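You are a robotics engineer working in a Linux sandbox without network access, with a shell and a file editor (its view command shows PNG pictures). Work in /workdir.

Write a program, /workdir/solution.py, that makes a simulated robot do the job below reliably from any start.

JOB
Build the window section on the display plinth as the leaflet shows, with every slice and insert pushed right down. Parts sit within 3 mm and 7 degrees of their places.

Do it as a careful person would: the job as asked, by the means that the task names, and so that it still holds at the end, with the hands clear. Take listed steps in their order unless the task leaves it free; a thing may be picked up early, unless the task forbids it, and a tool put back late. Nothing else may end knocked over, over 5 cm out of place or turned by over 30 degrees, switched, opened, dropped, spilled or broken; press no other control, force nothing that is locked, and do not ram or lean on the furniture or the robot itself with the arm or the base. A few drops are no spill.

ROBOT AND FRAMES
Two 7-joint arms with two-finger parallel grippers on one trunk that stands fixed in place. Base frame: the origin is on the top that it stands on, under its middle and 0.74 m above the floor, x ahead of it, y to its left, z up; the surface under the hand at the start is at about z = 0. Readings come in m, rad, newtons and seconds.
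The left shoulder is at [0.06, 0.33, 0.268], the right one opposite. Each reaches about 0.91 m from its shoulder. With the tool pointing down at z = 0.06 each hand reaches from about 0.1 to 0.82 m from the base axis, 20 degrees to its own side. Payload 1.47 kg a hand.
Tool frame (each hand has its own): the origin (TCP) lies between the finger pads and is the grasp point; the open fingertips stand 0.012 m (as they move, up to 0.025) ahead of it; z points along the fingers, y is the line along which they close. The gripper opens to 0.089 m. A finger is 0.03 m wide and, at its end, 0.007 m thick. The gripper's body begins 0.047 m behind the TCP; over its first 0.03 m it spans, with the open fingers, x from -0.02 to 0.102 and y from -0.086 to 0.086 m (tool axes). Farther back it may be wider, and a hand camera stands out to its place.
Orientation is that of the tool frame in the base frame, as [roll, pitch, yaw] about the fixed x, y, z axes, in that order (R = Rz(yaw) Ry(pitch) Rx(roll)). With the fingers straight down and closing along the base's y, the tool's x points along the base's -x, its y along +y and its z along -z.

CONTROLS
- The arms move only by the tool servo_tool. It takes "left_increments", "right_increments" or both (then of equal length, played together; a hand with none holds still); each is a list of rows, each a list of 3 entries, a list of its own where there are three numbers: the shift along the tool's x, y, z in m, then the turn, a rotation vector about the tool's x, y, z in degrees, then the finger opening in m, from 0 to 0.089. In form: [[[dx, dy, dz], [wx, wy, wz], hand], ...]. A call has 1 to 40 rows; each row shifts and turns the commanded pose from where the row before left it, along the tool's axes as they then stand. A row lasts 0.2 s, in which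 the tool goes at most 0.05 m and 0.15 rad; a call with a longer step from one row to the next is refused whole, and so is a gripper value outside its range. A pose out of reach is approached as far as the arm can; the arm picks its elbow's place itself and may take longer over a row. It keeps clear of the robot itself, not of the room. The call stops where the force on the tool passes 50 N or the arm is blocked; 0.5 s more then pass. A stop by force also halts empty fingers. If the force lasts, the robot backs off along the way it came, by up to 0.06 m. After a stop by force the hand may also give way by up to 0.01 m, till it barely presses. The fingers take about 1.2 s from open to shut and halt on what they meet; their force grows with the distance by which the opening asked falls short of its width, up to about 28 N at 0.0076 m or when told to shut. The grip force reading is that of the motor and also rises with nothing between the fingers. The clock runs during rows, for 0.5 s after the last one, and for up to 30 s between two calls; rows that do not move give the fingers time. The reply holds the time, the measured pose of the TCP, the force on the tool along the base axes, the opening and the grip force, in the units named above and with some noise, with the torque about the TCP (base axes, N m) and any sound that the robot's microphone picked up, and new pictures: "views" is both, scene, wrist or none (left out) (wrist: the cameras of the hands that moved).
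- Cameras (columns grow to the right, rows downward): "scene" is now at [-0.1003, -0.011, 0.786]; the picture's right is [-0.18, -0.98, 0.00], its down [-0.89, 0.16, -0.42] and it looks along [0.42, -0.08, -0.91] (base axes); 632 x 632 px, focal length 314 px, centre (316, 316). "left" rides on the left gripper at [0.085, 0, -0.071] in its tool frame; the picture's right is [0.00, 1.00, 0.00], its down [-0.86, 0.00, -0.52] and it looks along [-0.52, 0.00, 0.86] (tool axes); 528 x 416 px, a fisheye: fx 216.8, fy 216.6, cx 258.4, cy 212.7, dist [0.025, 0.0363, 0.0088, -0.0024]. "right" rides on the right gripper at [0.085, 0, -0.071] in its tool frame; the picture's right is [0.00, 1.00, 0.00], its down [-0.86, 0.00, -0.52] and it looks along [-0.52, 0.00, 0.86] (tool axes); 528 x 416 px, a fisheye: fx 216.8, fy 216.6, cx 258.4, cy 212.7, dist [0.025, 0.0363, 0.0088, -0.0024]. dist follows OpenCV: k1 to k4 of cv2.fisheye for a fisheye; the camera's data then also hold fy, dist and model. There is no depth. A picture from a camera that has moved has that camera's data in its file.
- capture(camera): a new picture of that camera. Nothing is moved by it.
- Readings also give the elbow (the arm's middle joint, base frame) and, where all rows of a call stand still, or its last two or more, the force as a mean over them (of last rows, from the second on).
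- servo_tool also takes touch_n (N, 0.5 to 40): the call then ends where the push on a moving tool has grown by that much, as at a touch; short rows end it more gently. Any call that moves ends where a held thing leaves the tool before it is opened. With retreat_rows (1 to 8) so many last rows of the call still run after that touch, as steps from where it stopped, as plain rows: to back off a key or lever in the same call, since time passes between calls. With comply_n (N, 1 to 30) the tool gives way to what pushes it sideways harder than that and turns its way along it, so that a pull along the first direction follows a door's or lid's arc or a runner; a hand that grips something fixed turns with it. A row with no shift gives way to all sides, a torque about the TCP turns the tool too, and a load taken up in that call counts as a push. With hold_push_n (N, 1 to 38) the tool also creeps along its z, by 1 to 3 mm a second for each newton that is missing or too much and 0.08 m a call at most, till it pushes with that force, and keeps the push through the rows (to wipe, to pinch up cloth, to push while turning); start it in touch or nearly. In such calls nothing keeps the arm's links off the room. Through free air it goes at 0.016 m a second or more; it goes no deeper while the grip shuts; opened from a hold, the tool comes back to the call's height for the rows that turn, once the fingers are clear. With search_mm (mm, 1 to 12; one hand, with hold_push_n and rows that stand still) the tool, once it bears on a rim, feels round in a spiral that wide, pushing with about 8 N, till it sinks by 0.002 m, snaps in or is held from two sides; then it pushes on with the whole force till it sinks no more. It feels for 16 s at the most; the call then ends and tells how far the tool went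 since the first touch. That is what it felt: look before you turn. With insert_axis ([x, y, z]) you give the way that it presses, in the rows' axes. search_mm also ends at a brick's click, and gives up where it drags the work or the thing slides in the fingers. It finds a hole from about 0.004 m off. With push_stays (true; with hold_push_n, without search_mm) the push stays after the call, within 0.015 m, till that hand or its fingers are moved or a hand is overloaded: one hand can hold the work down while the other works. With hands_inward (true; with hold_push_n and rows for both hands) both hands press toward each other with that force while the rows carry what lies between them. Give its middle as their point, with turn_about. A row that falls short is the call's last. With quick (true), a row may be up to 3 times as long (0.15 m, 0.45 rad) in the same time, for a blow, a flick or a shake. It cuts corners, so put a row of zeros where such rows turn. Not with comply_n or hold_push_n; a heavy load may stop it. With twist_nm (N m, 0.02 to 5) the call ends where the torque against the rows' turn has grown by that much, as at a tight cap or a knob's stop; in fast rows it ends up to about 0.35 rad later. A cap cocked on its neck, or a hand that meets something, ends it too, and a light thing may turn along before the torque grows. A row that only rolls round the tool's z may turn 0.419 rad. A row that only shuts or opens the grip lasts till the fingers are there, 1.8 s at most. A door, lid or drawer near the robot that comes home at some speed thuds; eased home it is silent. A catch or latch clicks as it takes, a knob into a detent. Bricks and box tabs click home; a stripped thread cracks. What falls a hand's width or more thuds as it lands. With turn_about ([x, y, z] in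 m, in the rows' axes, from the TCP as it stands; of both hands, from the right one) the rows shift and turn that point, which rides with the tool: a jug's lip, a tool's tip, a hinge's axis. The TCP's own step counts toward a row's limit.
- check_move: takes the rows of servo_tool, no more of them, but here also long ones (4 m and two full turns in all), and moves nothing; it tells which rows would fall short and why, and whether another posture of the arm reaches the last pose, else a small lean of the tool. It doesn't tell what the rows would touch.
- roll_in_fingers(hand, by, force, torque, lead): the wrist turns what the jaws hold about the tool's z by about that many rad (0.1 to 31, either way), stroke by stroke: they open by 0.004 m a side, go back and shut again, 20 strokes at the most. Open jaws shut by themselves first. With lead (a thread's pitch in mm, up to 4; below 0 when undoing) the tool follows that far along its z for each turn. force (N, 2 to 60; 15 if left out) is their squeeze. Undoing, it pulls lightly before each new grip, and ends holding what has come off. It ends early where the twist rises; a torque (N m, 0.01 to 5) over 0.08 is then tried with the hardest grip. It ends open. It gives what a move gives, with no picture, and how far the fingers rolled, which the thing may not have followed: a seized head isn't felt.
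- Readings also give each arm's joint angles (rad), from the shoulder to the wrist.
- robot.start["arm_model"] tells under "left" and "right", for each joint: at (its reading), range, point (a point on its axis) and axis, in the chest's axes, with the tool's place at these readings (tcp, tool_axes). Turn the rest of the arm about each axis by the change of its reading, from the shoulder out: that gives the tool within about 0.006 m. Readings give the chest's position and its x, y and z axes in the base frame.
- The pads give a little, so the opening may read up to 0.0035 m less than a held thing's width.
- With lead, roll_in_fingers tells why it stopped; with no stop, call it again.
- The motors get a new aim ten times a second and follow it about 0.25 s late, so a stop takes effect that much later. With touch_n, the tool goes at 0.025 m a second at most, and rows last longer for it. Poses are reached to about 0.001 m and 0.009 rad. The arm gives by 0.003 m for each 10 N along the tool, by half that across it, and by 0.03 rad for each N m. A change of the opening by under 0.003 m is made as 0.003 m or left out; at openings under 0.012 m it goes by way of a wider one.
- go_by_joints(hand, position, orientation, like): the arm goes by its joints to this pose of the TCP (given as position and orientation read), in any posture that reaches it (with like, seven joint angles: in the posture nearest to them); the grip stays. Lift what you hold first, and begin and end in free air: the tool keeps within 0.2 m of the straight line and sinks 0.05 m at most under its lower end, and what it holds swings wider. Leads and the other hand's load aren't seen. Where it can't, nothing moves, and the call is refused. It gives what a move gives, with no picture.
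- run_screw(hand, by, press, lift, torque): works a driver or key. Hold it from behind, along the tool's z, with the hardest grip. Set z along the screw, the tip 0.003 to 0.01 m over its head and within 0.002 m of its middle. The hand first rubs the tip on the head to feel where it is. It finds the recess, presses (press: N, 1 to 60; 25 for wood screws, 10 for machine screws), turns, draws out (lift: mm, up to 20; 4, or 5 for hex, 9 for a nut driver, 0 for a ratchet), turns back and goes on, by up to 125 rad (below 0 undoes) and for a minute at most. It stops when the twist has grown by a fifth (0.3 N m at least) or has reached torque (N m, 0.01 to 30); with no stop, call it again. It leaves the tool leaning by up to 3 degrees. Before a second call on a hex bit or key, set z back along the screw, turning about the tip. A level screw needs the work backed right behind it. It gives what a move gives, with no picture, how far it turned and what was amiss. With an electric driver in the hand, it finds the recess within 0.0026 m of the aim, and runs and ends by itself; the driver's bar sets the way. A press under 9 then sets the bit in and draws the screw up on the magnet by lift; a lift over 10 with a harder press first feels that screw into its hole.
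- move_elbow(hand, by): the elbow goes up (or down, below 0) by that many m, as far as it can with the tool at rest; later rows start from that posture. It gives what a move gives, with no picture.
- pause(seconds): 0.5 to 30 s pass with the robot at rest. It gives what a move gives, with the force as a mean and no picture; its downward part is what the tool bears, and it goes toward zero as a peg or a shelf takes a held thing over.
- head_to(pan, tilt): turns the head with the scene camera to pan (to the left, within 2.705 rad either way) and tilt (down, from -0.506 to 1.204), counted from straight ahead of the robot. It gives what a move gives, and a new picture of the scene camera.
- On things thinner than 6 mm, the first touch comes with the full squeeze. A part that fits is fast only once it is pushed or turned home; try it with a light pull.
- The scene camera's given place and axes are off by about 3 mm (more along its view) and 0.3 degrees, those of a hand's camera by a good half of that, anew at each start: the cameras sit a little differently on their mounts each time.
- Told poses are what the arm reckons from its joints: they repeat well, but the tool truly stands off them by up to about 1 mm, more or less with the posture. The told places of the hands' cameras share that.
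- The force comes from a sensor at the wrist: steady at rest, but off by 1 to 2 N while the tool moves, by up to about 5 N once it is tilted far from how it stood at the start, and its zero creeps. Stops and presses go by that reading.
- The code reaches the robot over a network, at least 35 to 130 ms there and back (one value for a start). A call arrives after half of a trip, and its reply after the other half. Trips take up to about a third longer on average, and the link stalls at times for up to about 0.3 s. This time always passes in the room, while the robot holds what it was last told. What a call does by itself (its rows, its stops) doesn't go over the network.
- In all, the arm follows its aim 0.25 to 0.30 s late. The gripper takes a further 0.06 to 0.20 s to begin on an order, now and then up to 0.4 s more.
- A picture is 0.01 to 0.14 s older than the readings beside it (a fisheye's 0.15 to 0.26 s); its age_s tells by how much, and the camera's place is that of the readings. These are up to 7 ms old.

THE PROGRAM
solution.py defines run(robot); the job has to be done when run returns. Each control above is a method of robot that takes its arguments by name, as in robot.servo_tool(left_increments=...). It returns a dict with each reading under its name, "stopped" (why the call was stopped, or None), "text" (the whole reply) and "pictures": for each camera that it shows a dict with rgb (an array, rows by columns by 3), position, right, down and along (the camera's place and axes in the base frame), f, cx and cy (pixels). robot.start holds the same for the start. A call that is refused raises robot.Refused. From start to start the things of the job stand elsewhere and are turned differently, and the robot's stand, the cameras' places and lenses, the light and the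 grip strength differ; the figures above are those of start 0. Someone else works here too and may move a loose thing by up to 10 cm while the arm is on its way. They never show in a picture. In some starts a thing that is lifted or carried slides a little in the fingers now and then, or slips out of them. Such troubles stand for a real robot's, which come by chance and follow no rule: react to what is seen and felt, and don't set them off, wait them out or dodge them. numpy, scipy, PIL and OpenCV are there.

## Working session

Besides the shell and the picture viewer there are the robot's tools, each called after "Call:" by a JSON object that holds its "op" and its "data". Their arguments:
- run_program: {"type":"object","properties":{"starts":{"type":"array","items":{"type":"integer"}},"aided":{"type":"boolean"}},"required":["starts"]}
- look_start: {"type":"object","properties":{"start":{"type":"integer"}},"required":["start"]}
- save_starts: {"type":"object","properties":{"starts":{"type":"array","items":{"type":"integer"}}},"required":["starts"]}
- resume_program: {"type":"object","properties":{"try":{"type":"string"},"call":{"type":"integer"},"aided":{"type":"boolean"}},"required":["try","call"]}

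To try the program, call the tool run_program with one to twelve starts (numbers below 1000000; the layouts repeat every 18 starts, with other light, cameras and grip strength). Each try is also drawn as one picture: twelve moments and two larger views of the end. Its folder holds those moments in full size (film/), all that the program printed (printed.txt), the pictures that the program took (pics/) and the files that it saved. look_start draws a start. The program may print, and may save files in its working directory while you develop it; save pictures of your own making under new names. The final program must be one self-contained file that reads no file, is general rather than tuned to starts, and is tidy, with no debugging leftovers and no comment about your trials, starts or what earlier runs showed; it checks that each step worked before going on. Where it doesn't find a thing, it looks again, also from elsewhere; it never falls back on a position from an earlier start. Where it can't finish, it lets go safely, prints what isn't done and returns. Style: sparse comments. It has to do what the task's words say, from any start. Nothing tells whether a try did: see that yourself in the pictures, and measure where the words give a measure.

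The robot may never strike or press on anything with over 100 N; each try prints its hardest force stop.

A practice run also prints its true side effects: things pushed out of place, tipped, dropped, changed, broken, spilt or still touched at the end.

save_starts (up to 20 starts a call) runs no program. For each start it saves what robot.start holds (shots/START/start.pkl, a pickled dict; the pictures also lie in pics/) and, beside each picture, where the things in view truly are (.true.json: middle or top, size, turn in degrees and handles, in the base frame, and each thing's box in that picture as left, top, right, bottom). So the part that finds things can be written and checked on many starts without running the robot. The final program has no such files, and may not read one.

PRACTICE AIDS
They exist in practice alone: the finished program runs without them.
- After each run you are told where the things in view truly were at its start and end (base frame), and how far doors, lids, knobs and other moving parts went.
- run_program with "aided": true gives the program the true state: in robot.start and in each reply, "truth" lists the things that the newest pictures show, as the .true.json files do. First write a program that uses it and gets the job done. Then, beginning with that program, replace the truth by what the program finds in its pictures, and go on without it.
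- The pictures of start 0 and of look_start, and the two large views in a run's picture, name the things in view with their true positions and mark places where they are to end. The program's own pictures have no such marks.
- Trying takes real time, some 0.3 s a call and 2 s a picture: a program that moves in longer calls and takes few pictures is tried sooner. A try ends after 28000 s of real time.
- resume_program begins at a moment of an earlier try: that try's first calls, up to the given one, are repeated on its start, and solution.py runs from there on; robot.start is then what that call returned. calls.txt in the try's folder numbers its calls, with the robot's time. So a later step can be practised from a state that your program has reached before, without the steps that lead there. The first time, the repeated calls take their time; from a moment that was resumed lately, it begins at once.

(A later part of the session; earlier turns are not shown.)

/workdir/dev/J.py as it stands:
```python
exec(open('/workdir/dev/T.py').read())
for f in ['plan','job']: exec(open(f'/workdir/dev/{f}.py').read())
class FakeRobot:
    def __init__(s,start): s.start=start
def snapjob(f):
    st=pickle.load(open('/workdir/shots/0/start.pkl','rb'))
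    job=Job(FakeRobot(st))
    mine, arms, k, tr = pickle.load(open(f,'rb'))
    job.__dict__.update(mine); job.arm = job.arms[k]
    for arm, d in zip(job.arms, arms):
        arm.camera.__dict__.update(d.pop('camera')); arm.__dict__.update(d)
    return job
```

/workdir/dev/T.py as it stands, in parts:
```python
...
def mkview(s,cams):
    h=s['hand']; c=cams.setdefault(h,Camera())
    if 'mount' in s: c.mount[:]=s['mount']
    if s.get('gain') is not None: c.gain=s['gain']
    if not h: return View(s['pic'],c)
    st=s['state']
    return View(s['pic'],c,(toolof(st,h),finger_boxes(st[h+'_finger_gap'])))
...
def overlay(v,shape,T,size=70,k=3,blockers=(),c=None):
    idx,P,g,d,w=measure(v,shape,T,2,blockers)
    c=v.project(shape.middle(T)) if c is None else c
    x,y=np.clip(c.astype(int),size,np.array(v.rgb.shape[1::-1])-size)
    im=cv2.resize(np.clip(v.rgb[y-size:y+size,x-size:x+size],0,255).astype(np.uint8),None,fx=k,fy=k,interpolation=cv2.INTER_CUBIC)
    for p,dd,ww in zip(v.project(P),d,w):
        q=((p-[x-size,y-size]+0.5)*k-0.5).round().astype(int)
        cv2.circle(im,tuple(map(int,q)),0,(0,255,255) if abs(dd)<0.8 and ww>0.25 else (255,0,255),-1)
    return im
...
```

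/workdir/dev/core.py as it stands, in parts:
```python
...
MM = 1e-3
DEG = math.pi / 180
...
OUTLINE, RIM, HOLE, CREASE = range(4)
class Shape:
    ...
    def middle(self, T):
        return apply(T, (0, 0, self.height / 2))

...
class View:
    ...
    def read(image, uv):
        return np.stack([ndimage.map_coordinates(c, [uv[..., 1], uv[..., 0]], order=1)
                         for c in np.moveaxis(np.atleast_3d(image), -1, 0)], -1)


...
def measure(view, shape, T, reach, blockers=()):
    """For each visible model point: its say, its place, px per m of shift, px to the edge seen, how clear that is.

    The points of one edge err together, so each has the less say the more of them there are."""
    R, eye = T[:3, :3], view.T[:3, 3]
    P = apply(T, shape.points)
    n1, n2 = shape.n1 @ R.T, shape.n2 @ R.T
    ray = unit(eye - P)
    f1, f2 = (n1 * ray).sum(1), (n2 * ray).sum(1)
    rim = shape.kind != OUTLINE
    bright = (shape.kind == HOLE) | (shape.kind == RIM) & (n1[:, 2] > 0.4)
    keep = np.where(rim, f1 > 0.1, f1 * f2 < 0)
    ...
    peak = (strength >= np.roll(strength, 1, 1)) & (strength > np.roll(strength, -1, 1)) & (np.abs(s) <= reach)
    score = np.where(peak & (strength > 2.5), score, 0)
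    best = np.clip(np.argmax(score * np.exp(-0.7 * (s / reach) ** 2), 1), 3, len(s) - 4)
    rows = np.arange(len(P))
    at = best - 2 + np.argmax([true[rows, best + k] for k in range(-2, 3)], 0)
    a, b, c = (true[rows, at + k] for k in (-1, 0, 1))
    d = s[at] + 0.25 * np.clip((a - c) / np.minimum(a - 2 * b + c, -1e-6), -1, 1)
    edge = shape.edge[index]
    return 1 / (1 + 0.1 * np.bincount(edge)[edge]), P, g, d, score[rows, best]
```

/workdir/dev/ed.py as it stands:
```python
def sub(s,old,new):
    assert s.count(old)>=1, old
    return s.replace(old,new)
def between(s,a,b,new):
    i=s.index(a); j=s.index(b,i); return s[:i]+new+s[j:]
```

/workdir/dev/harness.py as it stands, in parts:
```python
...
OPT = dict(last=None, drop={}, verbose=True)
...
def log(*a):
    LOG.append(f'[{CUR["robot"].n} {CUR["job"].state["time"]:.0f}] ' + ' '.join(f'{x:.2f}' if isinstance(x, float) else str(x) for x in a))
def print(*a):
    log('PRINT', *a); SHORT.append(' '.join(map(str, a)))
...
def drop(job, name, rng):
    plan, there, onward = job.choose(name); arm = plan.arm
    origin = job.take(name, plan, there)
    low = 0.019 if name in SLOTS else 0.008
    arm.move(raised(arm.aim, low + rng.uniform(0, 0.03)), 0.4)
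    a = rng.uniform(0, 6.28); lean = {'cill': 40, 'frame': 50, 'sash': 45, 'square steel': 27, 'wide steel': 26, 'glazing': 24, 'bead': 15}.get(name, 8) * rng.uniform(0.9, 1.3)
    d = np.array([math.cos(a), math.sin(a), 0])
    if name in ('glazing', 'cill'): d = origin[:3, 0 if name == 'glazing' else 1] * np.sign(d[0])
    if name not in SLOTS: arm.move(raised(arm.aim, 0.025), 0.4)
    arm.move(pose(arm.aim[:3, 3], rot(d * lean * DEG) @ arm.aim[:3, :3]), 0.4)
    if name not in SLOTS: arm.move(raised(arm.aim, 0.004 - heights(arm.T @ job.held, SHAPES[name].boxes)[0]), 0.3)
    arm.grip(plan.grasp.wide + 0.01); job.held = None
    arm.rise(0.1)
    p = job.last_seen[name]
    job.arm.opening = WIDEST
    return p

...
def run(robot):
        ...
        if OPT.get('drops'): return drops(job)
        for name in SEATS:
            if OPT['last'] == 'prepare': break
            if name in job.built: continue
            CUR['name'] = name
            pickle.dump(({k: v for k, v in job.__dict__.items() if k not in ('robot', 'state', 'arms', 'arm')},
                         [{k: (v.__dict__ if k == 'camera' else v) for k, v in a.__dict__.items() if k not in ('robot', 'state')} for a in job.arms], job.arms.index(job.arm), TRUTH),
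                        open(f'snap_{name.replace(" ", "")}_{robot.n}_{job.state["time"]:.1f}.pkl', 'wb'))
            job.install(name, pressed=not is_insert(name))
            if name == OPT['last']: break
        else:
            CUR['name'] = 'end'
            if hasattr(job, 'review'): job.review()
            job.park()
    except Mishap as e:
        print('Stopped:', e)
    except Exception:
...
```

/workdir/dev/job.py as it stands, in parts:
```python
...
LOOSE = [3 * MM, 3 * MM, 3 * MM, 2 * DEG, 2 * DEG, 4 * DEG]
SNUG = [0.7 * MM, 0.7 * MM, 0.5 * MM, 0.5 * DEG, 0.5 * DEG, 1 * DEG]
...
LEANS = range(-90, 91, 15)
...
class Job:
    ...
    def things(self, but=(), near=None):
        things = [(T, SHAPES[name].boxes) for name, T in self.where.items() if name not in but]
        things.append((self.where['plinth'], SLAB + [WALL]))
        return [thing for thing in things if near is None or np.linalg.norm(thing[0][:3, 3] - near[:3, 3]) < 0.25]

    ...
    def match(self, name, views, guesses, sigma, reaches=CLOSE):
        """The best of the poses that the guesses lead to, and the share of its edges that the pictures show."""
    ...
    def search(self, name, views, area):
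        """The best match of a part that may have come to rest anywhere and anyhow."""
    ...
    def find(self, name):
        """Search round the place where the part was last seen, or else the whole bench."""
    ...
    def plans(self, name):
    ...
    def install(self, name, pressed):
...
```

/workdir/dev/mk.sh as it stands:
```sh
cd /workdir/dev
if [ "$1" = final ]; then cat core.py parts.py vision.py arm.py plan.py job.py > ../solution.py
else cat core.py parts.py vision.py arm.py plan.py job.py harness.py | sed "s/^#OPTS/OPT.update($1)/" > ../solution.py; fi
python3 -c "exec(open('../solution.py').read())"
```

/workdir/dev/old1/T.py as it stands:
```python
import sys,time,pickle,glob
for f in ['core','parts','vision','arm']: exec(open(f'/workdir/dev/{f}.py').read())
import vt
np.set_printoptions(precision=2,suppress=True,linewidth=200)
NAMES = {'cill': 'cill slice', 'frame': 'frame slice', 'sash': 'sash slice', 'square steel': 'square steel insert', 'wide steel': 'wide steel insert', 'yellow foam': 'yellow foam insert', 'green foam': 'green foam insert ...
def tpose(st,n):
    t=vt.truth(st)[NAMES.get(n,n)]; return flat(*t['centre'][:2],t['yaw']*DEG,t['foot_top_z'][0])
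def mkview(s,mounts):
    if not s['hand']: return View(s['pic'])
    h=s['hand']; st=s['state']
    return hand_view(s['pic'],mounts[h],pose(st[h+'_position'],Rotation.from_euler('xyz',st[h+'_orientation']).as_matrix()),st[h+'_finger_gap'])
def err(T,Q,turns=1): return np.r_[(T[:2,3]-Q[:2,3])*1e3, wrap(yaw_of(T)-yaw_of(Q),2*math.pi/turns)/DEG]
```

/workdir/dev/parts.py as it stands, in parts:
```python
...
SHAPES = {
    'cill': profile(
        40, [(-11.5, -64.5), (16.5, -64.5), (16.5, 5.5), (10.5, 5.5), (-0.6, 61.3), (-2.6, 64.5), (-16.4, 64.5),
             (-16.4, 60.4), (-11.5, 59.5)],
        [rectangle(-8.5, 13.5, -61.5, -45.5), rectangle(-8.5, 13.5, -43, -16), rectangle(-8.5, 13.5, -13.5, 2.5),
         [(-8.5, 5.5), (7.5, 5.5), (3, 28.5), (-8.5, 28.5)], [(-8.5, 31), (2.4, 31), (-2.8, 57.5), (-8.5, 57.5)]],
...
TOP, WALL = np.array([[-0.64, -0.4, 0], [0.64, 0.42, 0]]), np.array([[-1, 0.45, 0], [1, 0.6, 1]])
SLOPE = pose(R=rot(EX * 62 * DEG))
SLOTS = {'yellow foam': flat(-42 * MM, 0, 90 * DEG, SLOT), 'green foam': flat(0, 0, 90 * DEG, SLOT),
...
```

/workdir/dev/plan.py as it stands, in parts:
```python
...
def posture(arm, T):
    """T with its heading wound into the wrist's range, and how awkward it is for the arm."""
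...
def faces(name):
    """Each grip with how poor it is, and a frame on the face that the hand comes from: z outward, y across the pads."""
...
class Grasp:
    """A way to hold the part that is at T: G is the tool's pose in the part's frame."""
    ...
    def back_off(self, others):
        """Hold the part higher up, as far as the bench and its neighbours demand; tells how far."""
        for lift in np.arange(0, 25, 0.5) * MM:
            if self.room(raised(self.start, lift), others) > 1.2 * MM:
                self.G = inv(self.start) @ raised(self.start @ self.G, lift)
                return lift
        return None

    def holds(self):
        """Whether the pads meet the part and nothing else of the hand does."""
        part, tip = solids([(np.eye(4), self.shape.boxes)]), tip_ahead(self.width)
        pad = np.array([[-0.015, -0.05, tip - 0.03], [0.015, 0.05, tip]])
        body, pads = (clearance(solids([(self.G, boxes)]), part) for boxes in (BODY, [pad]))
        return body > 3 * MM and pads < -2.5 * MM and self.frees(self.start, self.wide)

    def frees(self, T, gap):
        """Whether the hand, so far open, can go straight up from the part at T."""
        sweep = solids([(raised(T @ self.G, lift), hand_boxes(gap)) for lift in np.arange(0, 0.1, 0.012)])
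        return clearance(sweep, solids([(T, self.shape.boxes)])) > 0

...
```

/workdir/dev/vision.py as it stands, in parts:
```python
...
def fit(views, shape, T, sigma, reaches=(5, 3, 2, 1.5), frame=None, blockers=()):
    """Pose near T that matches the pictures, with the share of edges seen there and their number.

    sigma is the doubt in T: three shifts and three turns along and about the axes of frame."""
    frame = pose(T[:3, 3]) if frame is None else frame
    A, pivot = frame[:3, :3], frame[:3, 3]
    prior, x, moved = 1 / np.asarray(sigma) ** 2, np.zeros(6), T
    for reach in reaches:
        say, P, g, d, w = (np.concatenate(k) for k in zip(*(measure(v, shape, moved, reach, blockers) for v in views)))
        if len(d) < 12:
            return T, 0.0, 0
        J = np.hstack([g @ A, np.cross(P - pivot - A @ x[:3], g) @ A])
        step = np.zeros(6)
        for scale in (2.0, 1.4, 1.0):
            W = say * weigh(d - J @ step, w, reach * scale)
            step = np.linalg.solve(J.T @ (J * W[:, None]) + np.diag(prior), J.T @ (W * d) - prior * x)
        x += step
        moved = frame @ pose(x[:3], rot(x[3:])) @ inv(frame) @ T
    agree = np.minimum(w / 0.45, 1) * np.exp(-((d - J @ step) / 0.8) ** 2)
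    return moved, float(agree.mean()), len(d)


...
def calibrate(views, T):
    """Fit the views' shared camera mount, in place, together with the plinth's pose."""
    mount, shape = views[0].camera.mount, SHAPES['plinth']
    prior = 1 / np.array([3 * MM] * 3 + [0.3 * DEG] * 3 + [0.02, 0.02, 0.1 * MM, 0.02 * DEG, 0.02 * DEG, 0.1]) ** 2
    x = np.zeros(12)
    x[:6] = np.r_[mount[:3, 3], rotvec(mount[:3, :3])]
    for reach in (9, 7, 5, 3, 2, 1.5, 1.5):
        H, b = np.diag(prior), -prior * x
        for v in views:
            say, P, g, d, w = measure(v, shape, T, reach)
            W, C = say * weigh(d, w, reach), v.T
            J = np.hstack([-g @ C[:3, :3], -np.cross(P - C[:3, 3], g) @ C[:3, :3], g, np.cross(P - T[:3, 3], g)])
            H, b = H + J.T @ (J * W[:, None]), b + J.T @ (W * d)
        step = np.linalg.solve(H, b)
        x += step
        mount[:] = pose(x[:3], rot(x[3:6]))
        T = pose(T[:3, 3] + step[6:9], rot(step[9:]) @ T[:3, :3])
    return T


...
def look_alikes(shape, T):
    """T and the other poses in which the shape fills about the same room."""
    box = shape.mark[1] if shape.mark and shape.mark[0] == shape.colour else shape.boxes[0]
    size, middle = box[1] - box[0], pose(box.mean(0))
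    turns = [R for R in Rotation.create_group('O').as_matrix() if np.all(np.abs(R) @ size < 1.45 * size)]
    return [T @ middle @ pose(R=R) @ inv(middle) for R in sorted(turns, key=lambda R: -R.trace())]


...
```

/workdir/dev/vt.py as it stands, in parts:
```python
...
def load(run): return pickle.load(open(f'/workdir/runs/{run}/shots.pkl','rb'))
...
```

View /workdir/v/a.png

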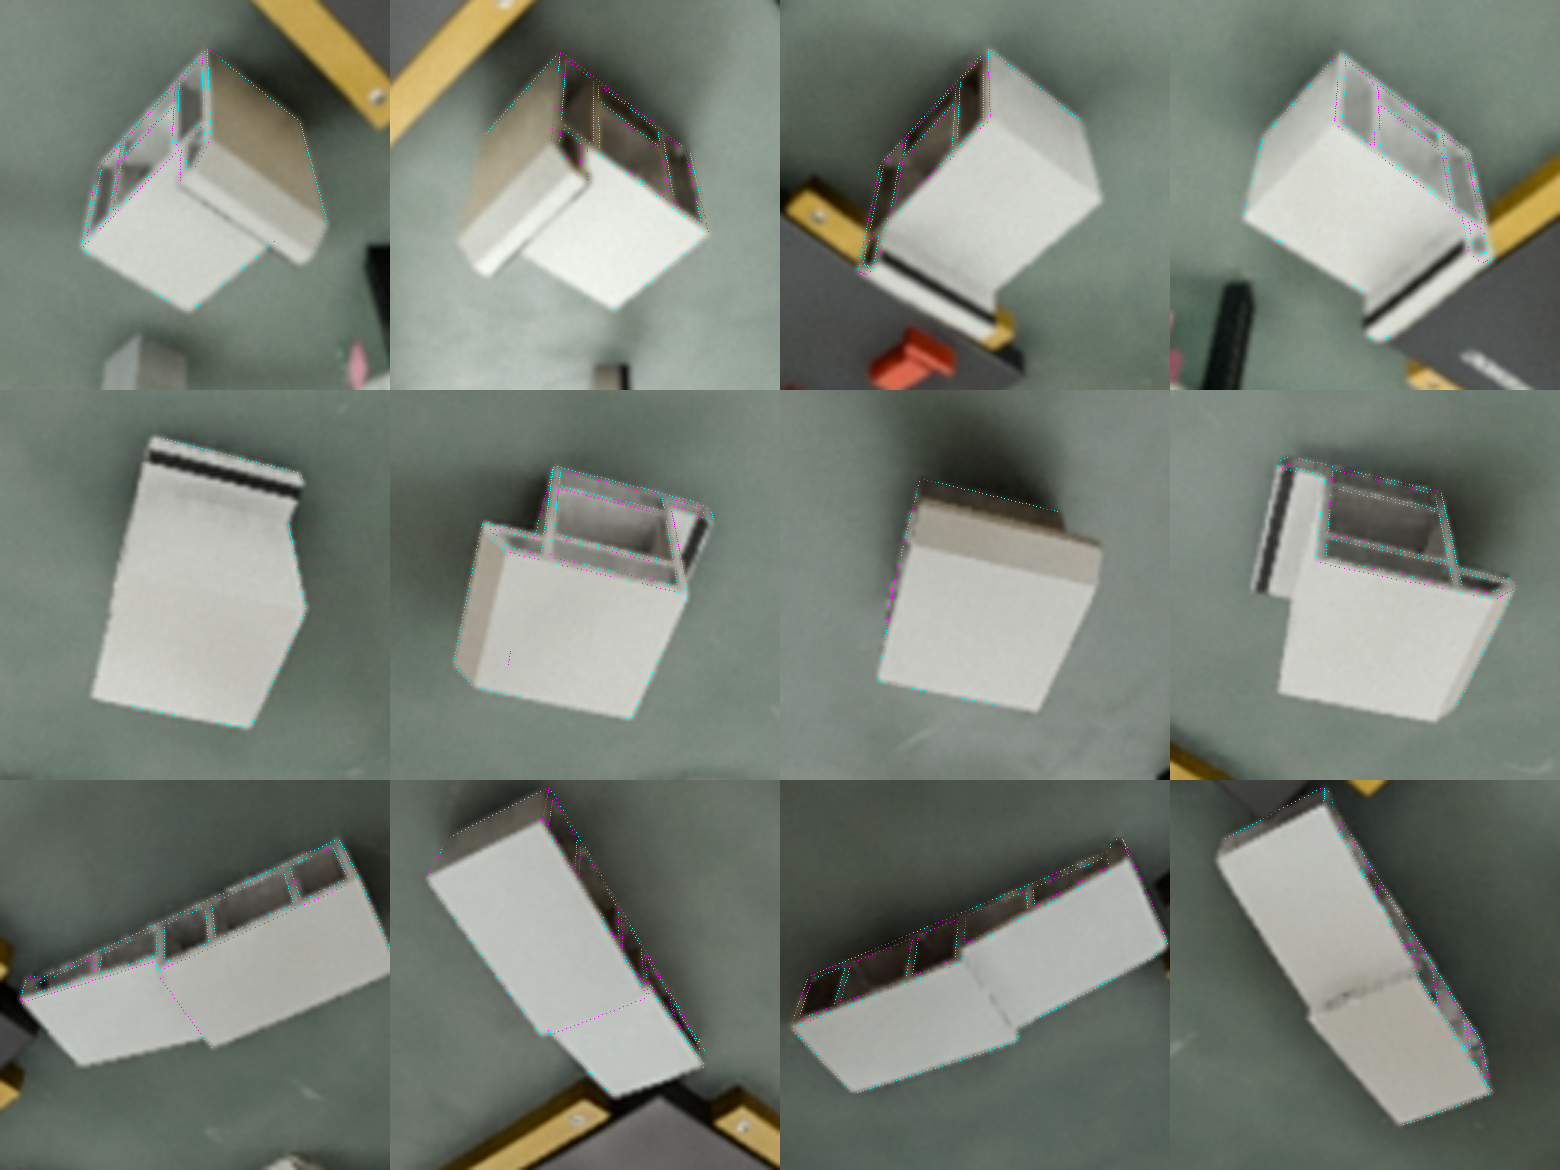

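```bash
cd /workdir/dev; cat > t39.py <<'EOF'
exec(open('J.py').read())
E=pickle.load(open('../v/eps.pkl','rb'))
job=Job(FakeRobot(pickle.load(open('/workdir/shots/0/start.pkl','rb'))))
def side(T): k=np.argmax(np.abs(T[2,:3])); return '-+'[int(T[2,k]>0)]+'xyz'[k]
def outline(shape):
    s=copy.copy(shape); k=shape.kind==OUTLINE
    for a in ('points','tangent','n1','n2','kind','edge'): setattr(s,a,getattr(shape,a)[k])
    return s
for i in [int(a) for a in sys.argv[1:]]:
    d=E[i]; t=d['t']; name=d['name']; shape=SHAPES[name]
    cams={}; views=[mkview(s,cams) for s in d['first']]; job.where=dict(d['first'][0]['where']); job.where.pop(name,None)
    area=d['p'][:2]+[[-0.16],[0.16]]
    T,q=job.search(name,views,area); print(i,name,q,side(T))
    views+=[mkview(s,cams) for s in d['second']]; G=look_alikes(shape,T)
    R=sorted([job.match(name,views,[g],LOOSE) for g in G],key=lambda r:-r[1])
    print('   ',*[f'{q:.2f}/{fit(views,outline(shape),T,SNUG,(1.5,),blockers=job.things([name],T))[1]:.2f}{side(T)}{T[:2,2]}' for T,q in R[:5]])
EOF
python3 t39.py 54 57 58 59 3 16 34 47 6 19
```

```text
54 frame 0.6824741640190025 +x
    0.55/0.81+x[-1.  -0.1] 0.52/0.70+x[1.  0.1] 0.49/0.68-x[1.  0.1] 0.46/0.60-x[-1.  -0.1] 0.30/0.41+y[1.  0.1]
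57 sash 0.356011874749973 +x
    0.70/0.78+y[ 0.5 -0.9] 0.57/0.62-y[ 0.5 -0.9] 0.46/0.53+x[-0.5  0.9] 0.39/0.50-x[-0.5  0.9] 0.33/0.35+y[-0.5  0.9]
58 cill 0.6266341215988243 +x
    0.55/0.79+x[ 1.  -0.3] 0.36/0.42-x[-1.   0.3] 0.25/0.27-x[ 1.  -0.3] 0.24/0.28+x[-1.   0.3]
59 cill 0.6393329503608912 +x
    0.58/0.83+x[0.2 1. ] 0.36/0.40-x[-0.2 -1. ] 0.28/0.41+x[-0.2 -1. ] 0.26/0.36-x[0.2 1. ]
3 bead 0.8278266982849644 -y
    0.79/0.84-y[1.  0.2] 0.57/0.64+x[-1.  -0.2] 0.50/0.57+y[1.  0.2] 0.49/0.51-x[1.  0.2] 0.48/0.49-x[-1.  -0.2]
16 bead 0.691852902375911 -x
    0.66/0.77-x[-0. -1.] 0.56/0.67-x[0. 1.] 0.52/0.62-y[0. 1.] 0.50/0.77+x[-0. -1.] 0.50/0.60-y[-0. -1.]
34 bead 0.7194734438402104 +x
    0.66/0.75+x[0.2 1. ] 0.55/0.57-y[-0.2 -1. ] 0.53/0.68+y[-0.2 -1. ] 0.53/0.61-x[0.2 1. ] 0.45/0.52+x[-0.2 -1. ]
47 bead 0.8702542270285679 -y
    0.81/0.92-y[1. 0.] 0.56/0.68+x[-1. -0.] 0.51/0.63+y[1. 0.] 0.46/0.54-x[1. 0.] 0.45/0.55-y[-1. -0.]
6 wide steel 0.698242296087705 +y
    0.62/0.77+y[-0.3 -1. ] 0.62/0.77-y[-0.3 -1. ] 0.62/0.77-y[0.3 1. ] 0.62/0.77+y[0.3 1. ] 0.38/0.44-x[-0.3 -1. ]
19 wide steel 0.6904492139193713 -x
    0.67/0.79-x[1. 0.] 0.67/0.79+x[1. 0.] 0.67/0.79-x[-1. -0.] 0.67/0.79+x[-1. -0.] 0.32/0.38-y[-1. -0.]
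```

```bash
cd /workdir/dev; cat > e5.py <<'EOF'
from ed import *
s=open('core.py').read()
s=sub(s,'''    """For each visible model point: its say, its place, px per m of shift, px to the edge seen, how clear that is.

    The points of one edge err together, so each has the less say the more of them there are."""''',
'''    """For each visible model point: its say, its place, px per m of shift, px to the edge seen, how clear that is,
    and whether it is on the outline. The points of one edge err together, so they share their say."""''')
s=sub(s,"P, g, d, score[rows, best]","P, g, d, score[rows, best], ~rim")
open('core.py','w').write(s)
s=open('vision.py').read()
s=sub(s,"        say, P, g, d, w = (np.concatenate(k) for k in zip(*(measure(v, shape, moved, reach, blockers) for v in views)))\n",
"        measured = [measure(v, shape, moved, reach, blockers) for v in views]\n        say, P, g, d, w, outline = map(np.concatenate, zip(*measured))\n")
s=sub(s,"    return moved, float(agree.mean()), len(d)\n","""    lying = abs(moved[2, 2]) < 0.8
    return moved, float(np.average(agree, weights=1 + 3 * lying * outline)), len(d)
""")
s=sub(s,"say, P, g, d, w = measure(v, shape, T, reach)","say, P, g, d, w, _ = measure(v, shape, T, reach)")
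open('vision.py','w').write(s)
s=open('T.py').read()
s=sub(s,"idx,P,g,d,w=measure","idx,P,g,d,w,_=measure")
open('T.py','w').write(s)
s=open('harness.py').read()
s=sub(s,"            job.install(name, pressed","""            if OPT.get('tip') == 'all' or name in OPT.get('tip', ()):
                try:
                    if name not in job.where: job.find(name)
                    drop(job, name, np.random.default_rng(int(job.where['plinth'][0, 3] * 1e6) + len(job.built))); log('TIPPED', name)
                except Mishap as e: print('tip', name, e)
            job.install(name, pressed""")
s=sub(s,"'cill': 40, 'frame': 50, 'sash': 45,","'cill': 45, 'frame': 60, 'sash': 55,")
open('harness.py','w').write(s)
EOF
python3 e5.py; python3 t37.py 4 17 54 57 58 59 16; sed -i 's/SLOPE = pose/SLOPE = pose/' parts.py; sh mk.sh "tip='all'"
```

```text
4 031_0 glazing q 0.55 0.56 err [-0.6 -0.8 -0.2] -y tilt 90 32s 1s n 220 | 6.9 r w70 -45>45 +z s0 
17 031_3 glazing q 0.53 0.54 err [-0.6  0.6  0.2] +y tilt 90 28s 1s n 169 | 6.7 r w70 -45>45 +z s0 
54 036_start45 frame q 0.78 0.63 err [-0.  -0.5 -0.4] +x tilt 90 26s 1s n 203 | 7.1 r w70 30>-60 +z s0 
57 036_start46 sash q 0.48 0.75 err [-0.6  0.4  0.3] +y tilt 90 29s 1s n 295 | 7.3 l w68 45>-45 +z s0 
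58 036_start49 cill q 0.73 0.63 err [-0.2  0.5  0.5] +x tilt 90 9s 0s n 43 | 18.1 r w40 -43>45 +y s0 
59 036_start52 cill q 0.75 0.68 err [-1.6  0.2  0.5] +x tilt 90 10s 0s n 34 | 18.2 l w40 43>-45 +y s0 
16 031_3 bead q 0.75 0.75 err [0.1 0.4 0.2] -x tilt 90 5s 1s n 208 | 6.9 r w23 -45>45 +z s0 
```

```bash
cd /workdir/dev; python3 - <<'EOF'
from ed import *
s=open('vision.py').read()
s=sub(s,"""    lying = abs(moved[2, 2]) < 0.8
    return moved, float(np.average(agree, weights=1 + 3 * lying * outline)), len(d)
""","""    lying = abs(moved[2, 2]) < 0.8
    return moved, float(max(agree.mean(), lying * np.average(agree, weights=1 + 3 * outline))), len(d)
""")
open('vision.py','w').write(s)
EOF
sh mk.sh "tip='all'"
```

```text
(no output)
```

Call:
{"op": "run_program", "data": {"starts": [52,46], "aided": true}}

```text
start 52: the program ran to its end; ended at 775 s after 405 calls; force stops 3, the hardest at 116 N; side effects: none; picture: runs/037_start52/film.png
truly, at the start (base frame, m): cill slice middle [0.43, 0.155, 0.02], turned -92.0 degrees; frame slice middle [0.193, -0.301, 0.025], turned 104.0 degrees; sash slice middle [0.345, 0.313, 0.03], turned -125.0 degrees; bead slice middle [0.417, -0.439, 0.045], turned -122.0 degrees; glazing slice middle [0.464, -0.302, 0.038], turned 125.0 degrees; square steel insert middle [0.483, -0.4, 0.037], turned 75.0 degrees; wide steel insert middle [0.488, 0.343, 0.042], turned -26.0 degrees; yellow foam insert middle [0.515, 0.022, 0.04], turned 0.0 degrees; green foam insert middle [0.515, -0.02, 0.045], turned 0.0 degrees; blue glazing bridge middle [0.515, -0.06, 0.052], turned -90.0 degrees; display plinth middle [0.36, -0.05, 0.016], turned -90.0 degrees; insert holder middle [0.515, -0.02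, 0.011], turned -90.0 degrees; leaflet middle [0.668, 0.039, 0.133], turned -87.0 degrees
truly, at the end (base frame, m): cill slice middle [0.368, 0.046, 0.038], turned -90.0 degrees; frame slice middle [0.339, -0.008, 0.043], turned -90.0 degrees; sash slice middle [0.361, 0.314, 0.033], turned -56.0 degrees; bead slice middle [0.417, -0.439, 0.045], turned -122.0 degrees; glazing slice middle [0.464, -0.302, 0.038], turned 125.0 degrees; square steel insert middle [0.483, -0.4, 0.037], turned 75.0 degrees; wide steel insert middle [0.488, 0.343, 0.042], turned -26.0 degrees; yellow foam insert middle [0.515, 0.022, 0.04], turned 0.0 degrees; green foam insert middle [0.515, -0.02, 0.045], turned 0.0 degrees; blue glazing bridge middle [0.515, -0.06, 0.052], turned -90.0 degrees; display plinth middle [0.36, -0.05, 0.016], turned -90.0 degrees; insert holder middle [0.515, -0.02, 0.011], turned -90.0 degrees; leaflet middle [0.668, 0.039, 0.133], turned -87.0 degrees
frame: the arm was stopped on its way; frame: the lift was cut short; sash: no arm can take it; sash: no arm can take it; sash: no arm can take it; sash: no arm can take it; sash: no arm can take it; sash: no arm can take it; Stopped: the sash could not be fitted | built 2 real 858

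start 46: the program ran to its end; ended at 1978 s after 1185 calls; force stops 1, the hardest at 56 N; side effects: none; picture: runs/037_start46/film.png
truly, at the start (base frame, m): cill slice middle [0.333, 0.126, 0.02], turned -63.0 degrees; frame slice middle [0.408, -0.373, 0.025], turned 92.0 degrees; sash slice middle [0.247, 0.285, 0.03], turned 14.0 degrees; bead slice middle [0.378, -0.483, 0.045], turned -84.0 degrees; glazing slice middle [0.453, -0.245, 0.038], turned 28.0 degrees; square steel insert middle [0.295, -0.501, 0.037], turned 29.0 degrees; wide steel insert middle [0.472, 0.277, 0.042], turned -122.0 degrees; yellow foam insert middle [0.465, -0.028, 0.04], turned 0.0 degrees; green foam insert middle [0.465, -0.07, 0.045], turned 0.0 degrees; blue glazing bridge middle [0.465, -0.11, 0.052], turned -90.0 degrees; display plinth middle [0.31, -0.1, 0.016], turned -90.0 degrees; insert holder middle [0.465, -0.07, 0.011], turned -90.0 degrees; leaflet middle [0.64, -0.166, 0.133], turned -81.0 degrees
truly, at the end (base frame, m): cill slice middle [0.318, -0.004, 0.038], turned -90.0 degrees; frame slice middle [0.289, -0.059, 0.043], turned -90.0 degrees; sash slice middle [0.274, -0.108, 0.048], turned -90.0 degrees; bead slice middle [0.251, -0.143, 0.063], turned -91.0 degrees; glazing slice middle [0.278, -0.174, 0.056], turned -90.0 degrees; square steel insert middle [0.289, -0.056, 0.055], turned 0.0 degrees; wide steel insert middle [0.275, -0.108, 0.06], turned -90.0 degrees; yellow foam insert middle [0.264, -0.049, 0.053], turned -90.0 degrees; green foam insert middle [0.25, -0.107, 0.058], turned 90.0 degrees; blue glazing bridge middle [0.28, -0.135, 0.065], turned -90.0 degrees
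 | built 10 real 2140
```

```bash
cd /workdir/runs; grep -v "locate" 037_start52/log.txt | sed -n '4,$p' | cut -c1-185 | awk '/no arm/{n++} n<2'; echo; grep -n "stop\|PRINT" 037_start46/log.txt | cut -c1-200
```

```text
[63 86] --- cill left cost 0.0 w 0.028 lean -0->-0 yaw 178->180 short 0 final True up 1
[65 122]   match take cill 1 q 0.86 moved [-0.   0.2  0.  -0.   0.  -0. ] err [-0.6  0.2 -0. ] yaw 0.2 tilt 0/0
[76 139] TIPPED cill
[88 158]   search cill q 0.88 err [-1.  -0.1 -0.1] yaw 0.3 tilt 0/0
[90 158] --- cill left cost 0.0 w 0.028 lean -0->0 yaw 183->180 short 0 final True up 1
[92 169]   match take cill 1 q 0.88 moved [ 0.1  0.2  0.  -0.   0.   0. ] err [-0.7 -0.2 -0.1] yaw 0.4 tilt 0/0
[98 177]   track cill slid [ 0.6  0.1 -0.1 -0.  -0.2 -0. ] q 0.83 err [-0.5  0.1  0.3] yaw -0.0 tilt 0/0 gap 27.90
[100 180]   track cill slid [-0.2  0.   0.2  0.  -0.1  0. ] q 0.80 err [-0.8  0.3 -0.4] yaw -0.4 tilt 0/0 gap 27.90
[102 182]   track cill slid [-0.1 -0.3 -0.1  0.  -0.  -0. ] q 0.83 err [-0.4 -0.2 -0.5] yaw -0.4 tilt 0/0 gap 27.90
[102 182]   sight cill [ 0.3  0.2  0.  -0.  -0.  -0. ] q [0.84]
[107 189]    lever [0. 0.] limit 12
[108 190]   track cill slid [ 0.   0.5 -0.   0.  -0.2  0.1] q 0.82 err [-1.  -0.7 -0. ] yaw -0.4 tilt 0/0 gap 27.90
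[112 194]   match inspect cill 1 q 0.84 moved [-0.7 -0.  -0.1 -0.2  0.7  0. ] err [-1.  -0.2 -0.1] yaw -0.4 tilt 1/0
[118 199] --- frame right cost 3.7 w 0.054 lean 15->15 yaw -166->-180 short 0 final False up 1
[120 206]   match take frame 1 q 0.84 moved [ 0.3  0.2  0.  -0.   0.   0.2] err [-0.3 -0.7 -0. ] yaw 0.5 tilt 0/0
[127 213]    stop: stopped in row 25 (right hand): the force on the tool passed its limit z 95.80
[128 219]    stop: stopped in row 4 (right hand): the force on the tool passed its limit  z 87.50
[130 224] TIPPED frame
[132 232]    no go right [ 192.7 -331.7  170. ] 90 circle
[142 244]    no go right [ 162.7 -301.7  170. ] 0 circle
[142 244]   search frame q 0.83 err [-0.4 -0.3 -0.1] yaw 0.0 tilt 0/0
[150 250] --- frame left cost 4.1 w 0.07 lean -30->-30 yaw 86->270 short 0 final True up 1
[151 250]    stop: stopped in row 29 (left hand): the arm was blocked (arm near the robot z 118.80
[151 258] PRINT frame: the arm was stopped on its way
[161 264] --- frame right cost 4.1 w 0.054 lean 15->15 yaw -184->-180 short 0 final False up 1
[163 272]   match take frame 1 q 0.77 moved [ 0.2 -0.4 -0.  -0.   0.  -0.2] err [ 0.  -0.1 -0.1] yaw -0.2 tilt 0/0
[168 279]   track frame slid [-0.2  0.3  0.1 -0.1  0.  -0. ] q 0.70 err [-1.1 -0.5 -0.4] yaw -0.1 tilt 0/0 gap 54.00
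[170 282]   track frame slid [-0.2 -0.1 -0.1  0.1  0.  -0. ] q 0.70 err [-1.2 -0.3 -0.4] yaw 0.6 tilt 0/0 gap 54.00
[172 284]   track frame slid [0.1 0.1 0.3 0.  0.  0. ] q 0.73 err [-0.2 -0.2 -0.8] yaw -0.4 tilt 0/0 gap 54.00
[172 284]   sight frame [0. 0. 0. 0. 0. 0.] q [0.1]
[177 291]    lever [0. 0.] limit 12
[178 292]   track frame slid [-0.1  0.1 -0.1  0.  -0.1 -0. ] q 0.75 err [-1.1 -0.2 -0.1] yaw -0.4 tilt 0/0 gap 54.00
[194 310]    no go right [ 229.9 -320.2  170. ] 0 circle
[194 310]   search frame q 0.89 err [-0.6 -0.1 -0.1] yaw -0.4 tilt 0/0
[196 310] --- frame right cost 0.2 w 0.07 lean 0->0 yaw -270->-90 short 0 final True up 1
[198 320]   match take frame 1 q 0.93 moved [ 0.1 -0.1  0.1  0.  -0.   0. ] err [-0.5 -0.   0. ] yaw -0.3 tilt 0/0
[203 325]    stop: stopped in row 6 (right hand): the held thing left the tool; the comma z 127.30
[204 328] PRINT frame: the lift was cut short
[217 339]    no go right [ 230.6 -329.6  170. ] 0 circle
[217 339]   search frame q 0.87 err [-0.8  0.  -0.2] yaw 0.1 tilt 0/0
[219 339] --- frame right cost 0.2 w 0.07 lean -0->0 yaw -282->-90 short 0 final True up 1
[221 349]   match take frame 1 q 0.91 moved [-0.1 -0.   0.   0.  -0.  -0. ] err [-0.8 -0.  -0.2] yaw 0.0 tilt 0/0
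[226 356]   track frame slid [ 0.1 -0.2  0.   0.  -0.3 -0. ] q 0.81 err [ 0.3 -0.5  0.4] yaw 0.1 tilt 0/0 gap 69.90
[228 364]   track frame slid [-0.9 -0.5 -0.3  0.  -0.   0.1] q 0.82 err [-0.8 -0.6  0.6] yaw -0.2 tilt 0/0 gap 69.90
[230 366]   track frame slid [-0.2  0.   0.  -0.  -0.   0. ] q 0.82 err [-0.9 -0.5 -0.1] yaw -0.2 tilt 0/0 gap 69.90
[230 366]   sight frame [ 0. -0.  0.  0.  0. -0.] q [0.0]
[239 379]    creep 5.4:0 2.8:0 0.6:0 0.1:2 side [ 0.5 -0.4] xy [0.6 0.5] gap 69.90
[239 379]    lever [0. 0.] limit 12
[240 380]   track frame slid [ 0.  -0.2 -0.   0.  -0.1 -0.1] q 0.79 err [-1.1 -0.6  0.1] yaw -0.2 tilt 0/0 gap 69.90
[244 385]   match inspect frame 1 q 0.95 moved [-0.9  0.  -0.4  0.3  0.3 -0.1] err [-1.  -0.3 -0. ] yaw -0.2 tilt 0/0
[248 390] --- sash left cost 0.1 w 0.068 lean -0->0 yaw 55->90 short 0 final True up 1
[250 394]   match take sash 1 q 0.91 moved [-0.1  0.   0.1 -0.   0.  -0.1] err [-1.  -0.2  0.1] yaw 0.1 tilt 0/0
[259 408]    stop: stopped in row 4 (left hand): the force on the tool passed its limit a z 65.30
[261 413] TIPPED sash
[273 431]   search sash q 0.76 err [-1.2  0.   0.5] yaw -0.7 tilt 90/90
[285 466]   match find sash 8 q 0.74 moved [ 0.2 -0.3 -0.1 -0.1 -0.2 -0. ] err [-1.2  0.2  0.4] yaw -1.4 tilt 90/90
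[285 466] PRINT sash: no arm can take it
[297 493]   search sash q 0.70 err [-1.2  0.   0.4] yaw -0.8 tilt 90/90
[309 536]   match find sash 8 q 0.69 moved [ 0.1 -0.   0.   0.  -0.   0.1] err [-1.2  0.   0.4] yaw -1.0 tilt 90/90

31:[123 217]    stop: stopped in row 4 (right hand): the force on the tool passed its limit  z 59.40
77:[304 499]    stop: stopped in row 3 (right hand): the held thing left the tool; the comma z 141.90
110:[443 722]    stop: stopped in row 4 (left hand): the held thing left the tool; the comman z 127.40
```

View /workdir/runs/037_start52/film.png

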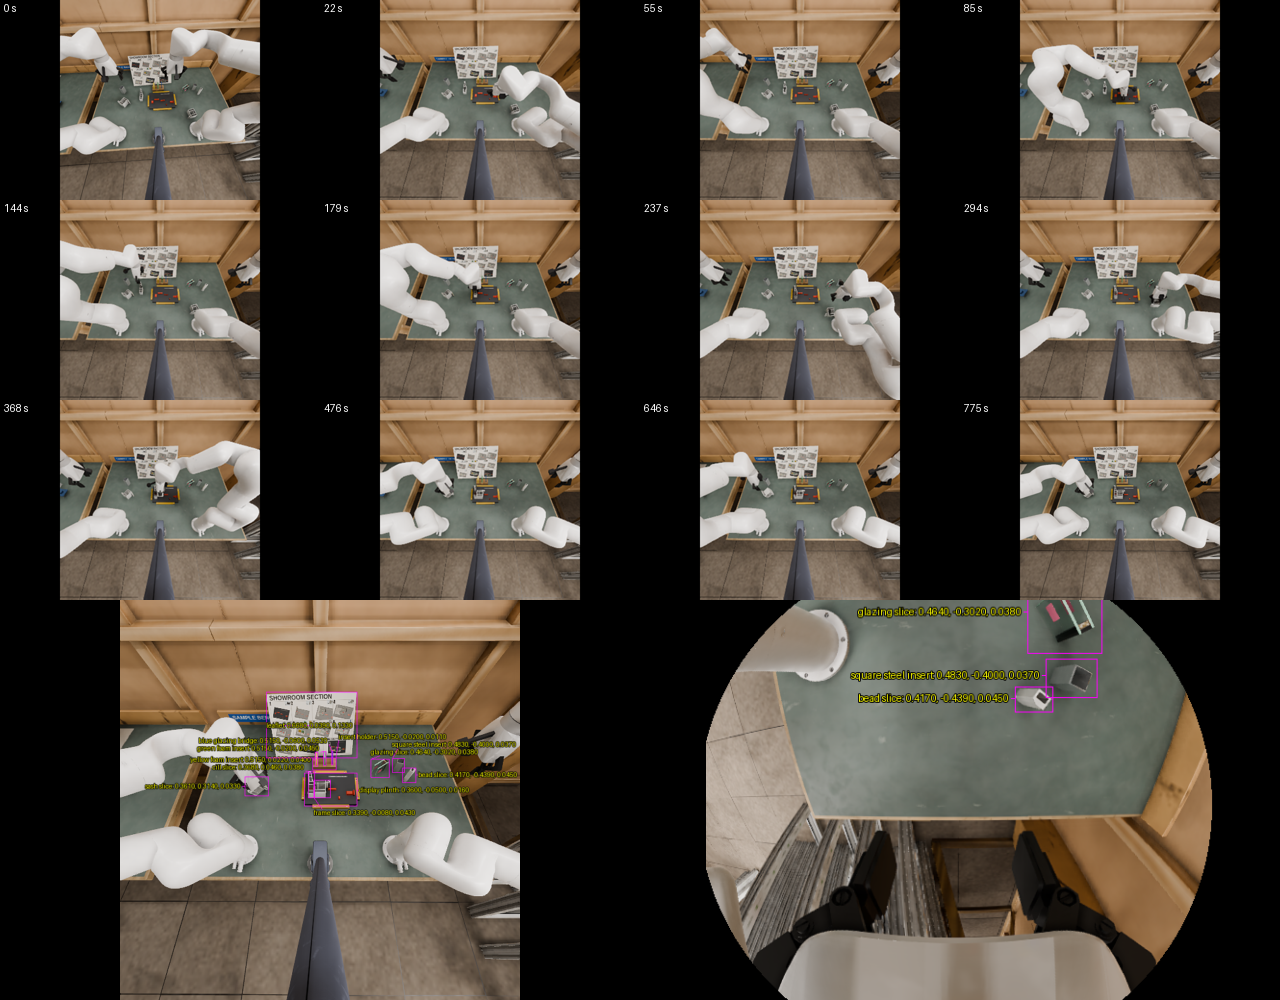

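```bash
cd /workdir/dev; cat > t35.py <<'EOF'
exec(open('J.py').read())
run=sys.argv[1]; lo,hi=int(sys.argv[2]),int(sys.argv[3]); name=sys.argv[4]
S=[s for s in pickle.load(open(f'../runs/{run}/shots.pkl','rb')) if lo<s['call']<=hi]
job=Job(FakeRobot(pickle.load(open('/workdir/shots/0/start.pkl','rb')))); job.where=dict(S[-1]['where'])
def lean(T): return round(math.atan2(-T[2,0],-T[2,2])/DEG)
room=job.room([name]); T=job.where[name]; print(T[2,:3].round(2).tolist(),SHAPES[name].middle(T)/MM)
for (k,(face,size,poor)),flip,l in itertools.product(enumerate(faces(name)),(0,180),LEANS):
    g=Grasp(SHAPES[name],T,face,size,flip,l)
    c=[posture(a,T@g.G)[1] for a in job.arms]
    if min(c)>6: continue
    lift=g.back_off(room)
    print(k,size[0],flip,l,lean(T@g.G),np.array(c),lift,g.holds(),g.frees(T,g.wide),round(g.room(T,room),4))
P=job.plans(name); print(len(P))
EOF
python3 t35.py 037_start52 273 285 sash; grep -v "locate\|track\|creep\|lever\|sight" ../runs/037_start46/log.txt | cut -c1-150 | grep -e "---\|review\|find\|TIP"
```

```text
[-0.94, 0.35, 0.0] [359.8 314.   33.5]
0 68 0 30 -60 [7.5 5.1] 0.0035 False False 0.0014
0 68 0 45 -45 [6.6 4. ] 0.003 False False 0.0016
0 68 0 60 -30 [6.7 2.9] 0.0015 False False 0.0015
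0 68 0 75 -15 [6.4 1.3] 0.0 False False 0.0025
0 68 0 90 0 [6. 1.] 0.0 False False 0.0058
0 68 180 -90 0 [6.3 1.2] 0.0 False False 0.0058
0 68 180 -75 15 [7.1 1.9] 0.0 False False 0.0025
0 68 180 -60 30 [8.2 4.3] 0.0015 False False 0.0015
0 68 180 -45 45 [7.9 5.2] 0.016 False False 0.0017
1 68 0 -90 0 [6. 1.] 0.0 False False 0.0058
1 68 0 -75 15 [7.  1.7] 0.018000000000000002 False False 0.0012
1 68 0 -60 30 [9.6 3. ] None False False -0.0127
1 68 0 -45 45 [11.   3.3] None False False -0.0237
1 68 180 30 -60 [13.5  4.9] None False False -0.0246
1 68 180 45 -45 [10.3  2.5] 0.0155 False False 0.0013
1 68 180 60 -30 [8.6 1.9] 0.0015 False False 0.0015
1 68 180 75 -15 [6.9 1.5] 0.0 False False 0.0024
1 68 180 90 0 [6.3 1.2] 0.0 False False 0.0058
0
[63 87] --- cill left cost 0.0 w 0.028 lean 0->0 yaw 207->180 short 0 final True up 1
[76 142] TIPPED cill
[90 161] --- cill left cost 0.2 w 0.028 lean 0->-0 yaw 202->180 short 0 final True up 1
[114 202] --- frame right cost 0.4 w 0.07 lean -0->0 yaw -89->-270 short 0 final True up 1
[125 223] TIPPED frame
[139 243] --- frame right cost 0.2 w 0.07 lean -0->0 yaw -261->-90 short 0 final True up 1
[167 288] --- sash left cost 0.2 w 0.068 lean 0->0 yaw 194->90 short 0 final True up 1
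[179 311] TIPPED sash
[194 328] --- sash left cost 0.1 w 0.068 lean -0->-0 yaw 189->90 short 0 final True up 1
[220 372] --- square steel right cost 0.0 w 0.031 lean -0->-0 yaw -149->-180 short 0 final True up 1
[233 393] TIPPED square steel
[247 412] --- square steel right cost 0.0 w 0.031 lean 0->-0 yaw -151->-180 short 0 final True up 1
[310 507] --- wide steel left cost 0.1 w 0.032 lean -0->0 yaw 58->90 short 0 final True up 1
[323 528] TIPPED wide steel
[347 568]   match find wide steel 8 q 0.78 moved [  -0.    -0.1   83.9 -180.     0.2   -0.2] err [-0.5  0.6  0.4] yaw -0.7 tilt 90/90
[349 568] --- wide steel left cost 6.6 w 0.041 lean -45->45 yaw 146->135 short 0 final False up 1
[388 637] --- wide steel left cost 0.1 w 0.032 lean 0->0 yaw 45->90 short 0 final True up 1
[449 732] --- yellow foam right cost 0.6 w 0.012 lean 0->0 yaw -180->-90 short 26 final True up 1
[464 756] TIPPED yellow foam
[488 802]   match find yellow foam 8 q 0.83 moved [-0.1  0.3  0.   0.1  0.1 -0.5] err [-0.5  0.1  0.4] yaw 0.3 tilt 90/90
[492 809] --- yellow foam left cost 7.2 w 0.047 lean -45->45 yaw 89->90 short 0 final False up 1
[530 870] --- yellow foam left cost 0.3 w 0.012 lean -0->0 yaw 179->90 short 26 final True up 1
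[600 977] --- green foam right cost 0.7 w 0.0115 lean -0->-0 yaw -180->-90 short 25 final True up 1
[615 1002] TIPPED green foam
[639 1042]   match find green foam 8 q 0.77 moved [   0.     0.    -0.     0.1   -0.1 -180. ] err [ 0.1  0.5 -0.2] yaw -0.6 tilt 144/36
[641 1042] --- green foam right cost 3.8 w 0.041 lean -36->0 yaw -85->-90 short 0 final False up 1
[690 1130]   match find green foam 8 q 0.72 moved [  0.    0.   79.9   0.1 180.    0. ] err [-0.1 -0.3 -0.4] yaw 0.6 tilt 0/0
[692 1130] --- green foam right cost 0.3 w 0.0115 lean -0->-0 yaw -180->-90 short 25 final True up 1
[765 1237] --- glazing right cost 0.3 w 0.028 lean 0->0 yaw -152->-270 short 0 final True up 1
[778 1259] TIPPED glazing
[802 1328]   match find glazing 8 q 0.64 moved [ 0.   0.1  0.1  0.1 -0.  -0.1] err [ 0.4 -0.1 -0.1] yaw -0.4 tilt 90/90
[804 1328] --- glazing right cost 14.4 w 0.07 lean -0->-0 yaw -72->-90 short 0 final False up 0
[853 1440]   match find glazing 8 q 0.66 moved [ -0.    0.4  75.6 179.5   0.1  -0.1] err [-0.1 -0.5 -0.2] yaw -0.1 tilt 90/90
[855 1440] --- glazing right cost 6.8 w 0.07 lean -45->45 yaw -270->-270 short 0 final False up 1
[899 1517] --- glazing right cost 0.2 w 0.028 lean -0->0 yaw -179->-270 short 0 final True up 1
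[926 1562] --- bridge right cost 0.1 w 0.005 lean 1->-0 yaw -181->-180 short 8 final True up 1
[941 1588] TIPPED bridge
[965 1630]   match find bridge 8 q 0.80 moved [  -0.     0.    94.2 -179.9    0.     0. ] err [ 0.  -0.6 -0.9] yaw 0.3 tilt 179/0
[967 1630] --- bridge right cost 0.1 w 0.005 lean -0->0 yaw -179->-180 short 8 final True up 1
[1017 1704] --- bead right cost 0.1 w 0.02 lean -0->0 yaw -174->-180 short 11 final True up 1
[1028 1725] TIPPED bead
[1052 1766]   match find bead 8 q 0.82 moved [ 0.1  0.6  0.1 -0.1 -0.1 -0.3] err [-0.2 -0.4  0.1] yaw -0.3 tilt 90/90
[1060 1766] --- bead right cost 14.7 w 0.02 lean 0->0 yaw -175->-270 short 0 final False up 0
[1109 1850]   match find bead 8 q 0.81 moved [-0.2  0.3  0.1 -0.   0.  -0.7] err [-0.6 -0.3 -0. ] yaw 0.1 tilt 90/90
[1111 1850] --- bead right cost 7.0 w 0.02 lean -45->45 yaw -270->-270 short 0 final False up 1
[1149 1912] --- bead right cost 0.2 w 0.02 lean -0->-0 yaw -270->-180 short 11 final True up 1
[1183 1973]   match review cill 4 q 0.81 moved [-0.3  1.  -0.6  0.1  0.1  0. ] err [ 0.2 -0.3 -0.6] yaw 0.0 tilt 0/0
[1183 1973]   match review frame 4 q 0.72 moved [ 0.1  0.5 -0.3 -0.5  0.2 -0.2] err [-0.5 -0.3 -0.3] yaw -0.2 tilt 1/0
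[1183 1973]   match review sash 4 q 0.78 moved [-0.3  0.8 -0.4 -0.1 -0.1  0.1] err [-0.4 -0.8 -0.4] yaw 0.1 tilt 0/0
[1183 1973]   match review square steel 4 q 0.67 moved [ 2.3  0.6 -0.1  0.5 -0.6 -0.1] err [ 0.7 -0.7 -0.1] yaw -0.1 tilt 1/0
[1183 1973]   match review wide steel 4 q 0.69 moved [-0.4  0.2 -0.3  0.4  0.3 -0.4] err [-1.6 -0.3 -0.3] yaw -0.4 tilt 1/0
[1183 1973]   match review yellow foam 4 q 0.62 moved [-0.6 -0.5 -0.3  0.1  0.4 -0.5] err [-1.  -0.4 -0.3] yaw -0.6 tilt 0/180
[1183 1973]   match review green foam 4 q 0.74 moved [-0.6  0.7 -0.6 -0.1 -0.1 -0.3] err [-1.2 -0.4 -0.6] yaw -0.3 tilt 0/0
[1183 1973]   match review glazing 4 q 0.76 moved [ 0.5  0.6 -0.5  0.1 -0.2 -0.2] err [-0.7 -0.2 -1. ] yaw -0.2 tilt 0/0
[1183 1973]   match review bridge 4 q 0.63 moved [ 0.1  1.5 -0.3 -0.6 -0.1 -2.8] err [-1.3 -0.5 -0.3] yaw -2.8 tilt 1/0
[1183 1973]   match review bead 4 q 0.84 moved [ 0.5  0.1 -0.5  0.  -0.1 -1.2] err [-0.9 -0.3 -0.5] yaw -0.2 tilt 0/0
```

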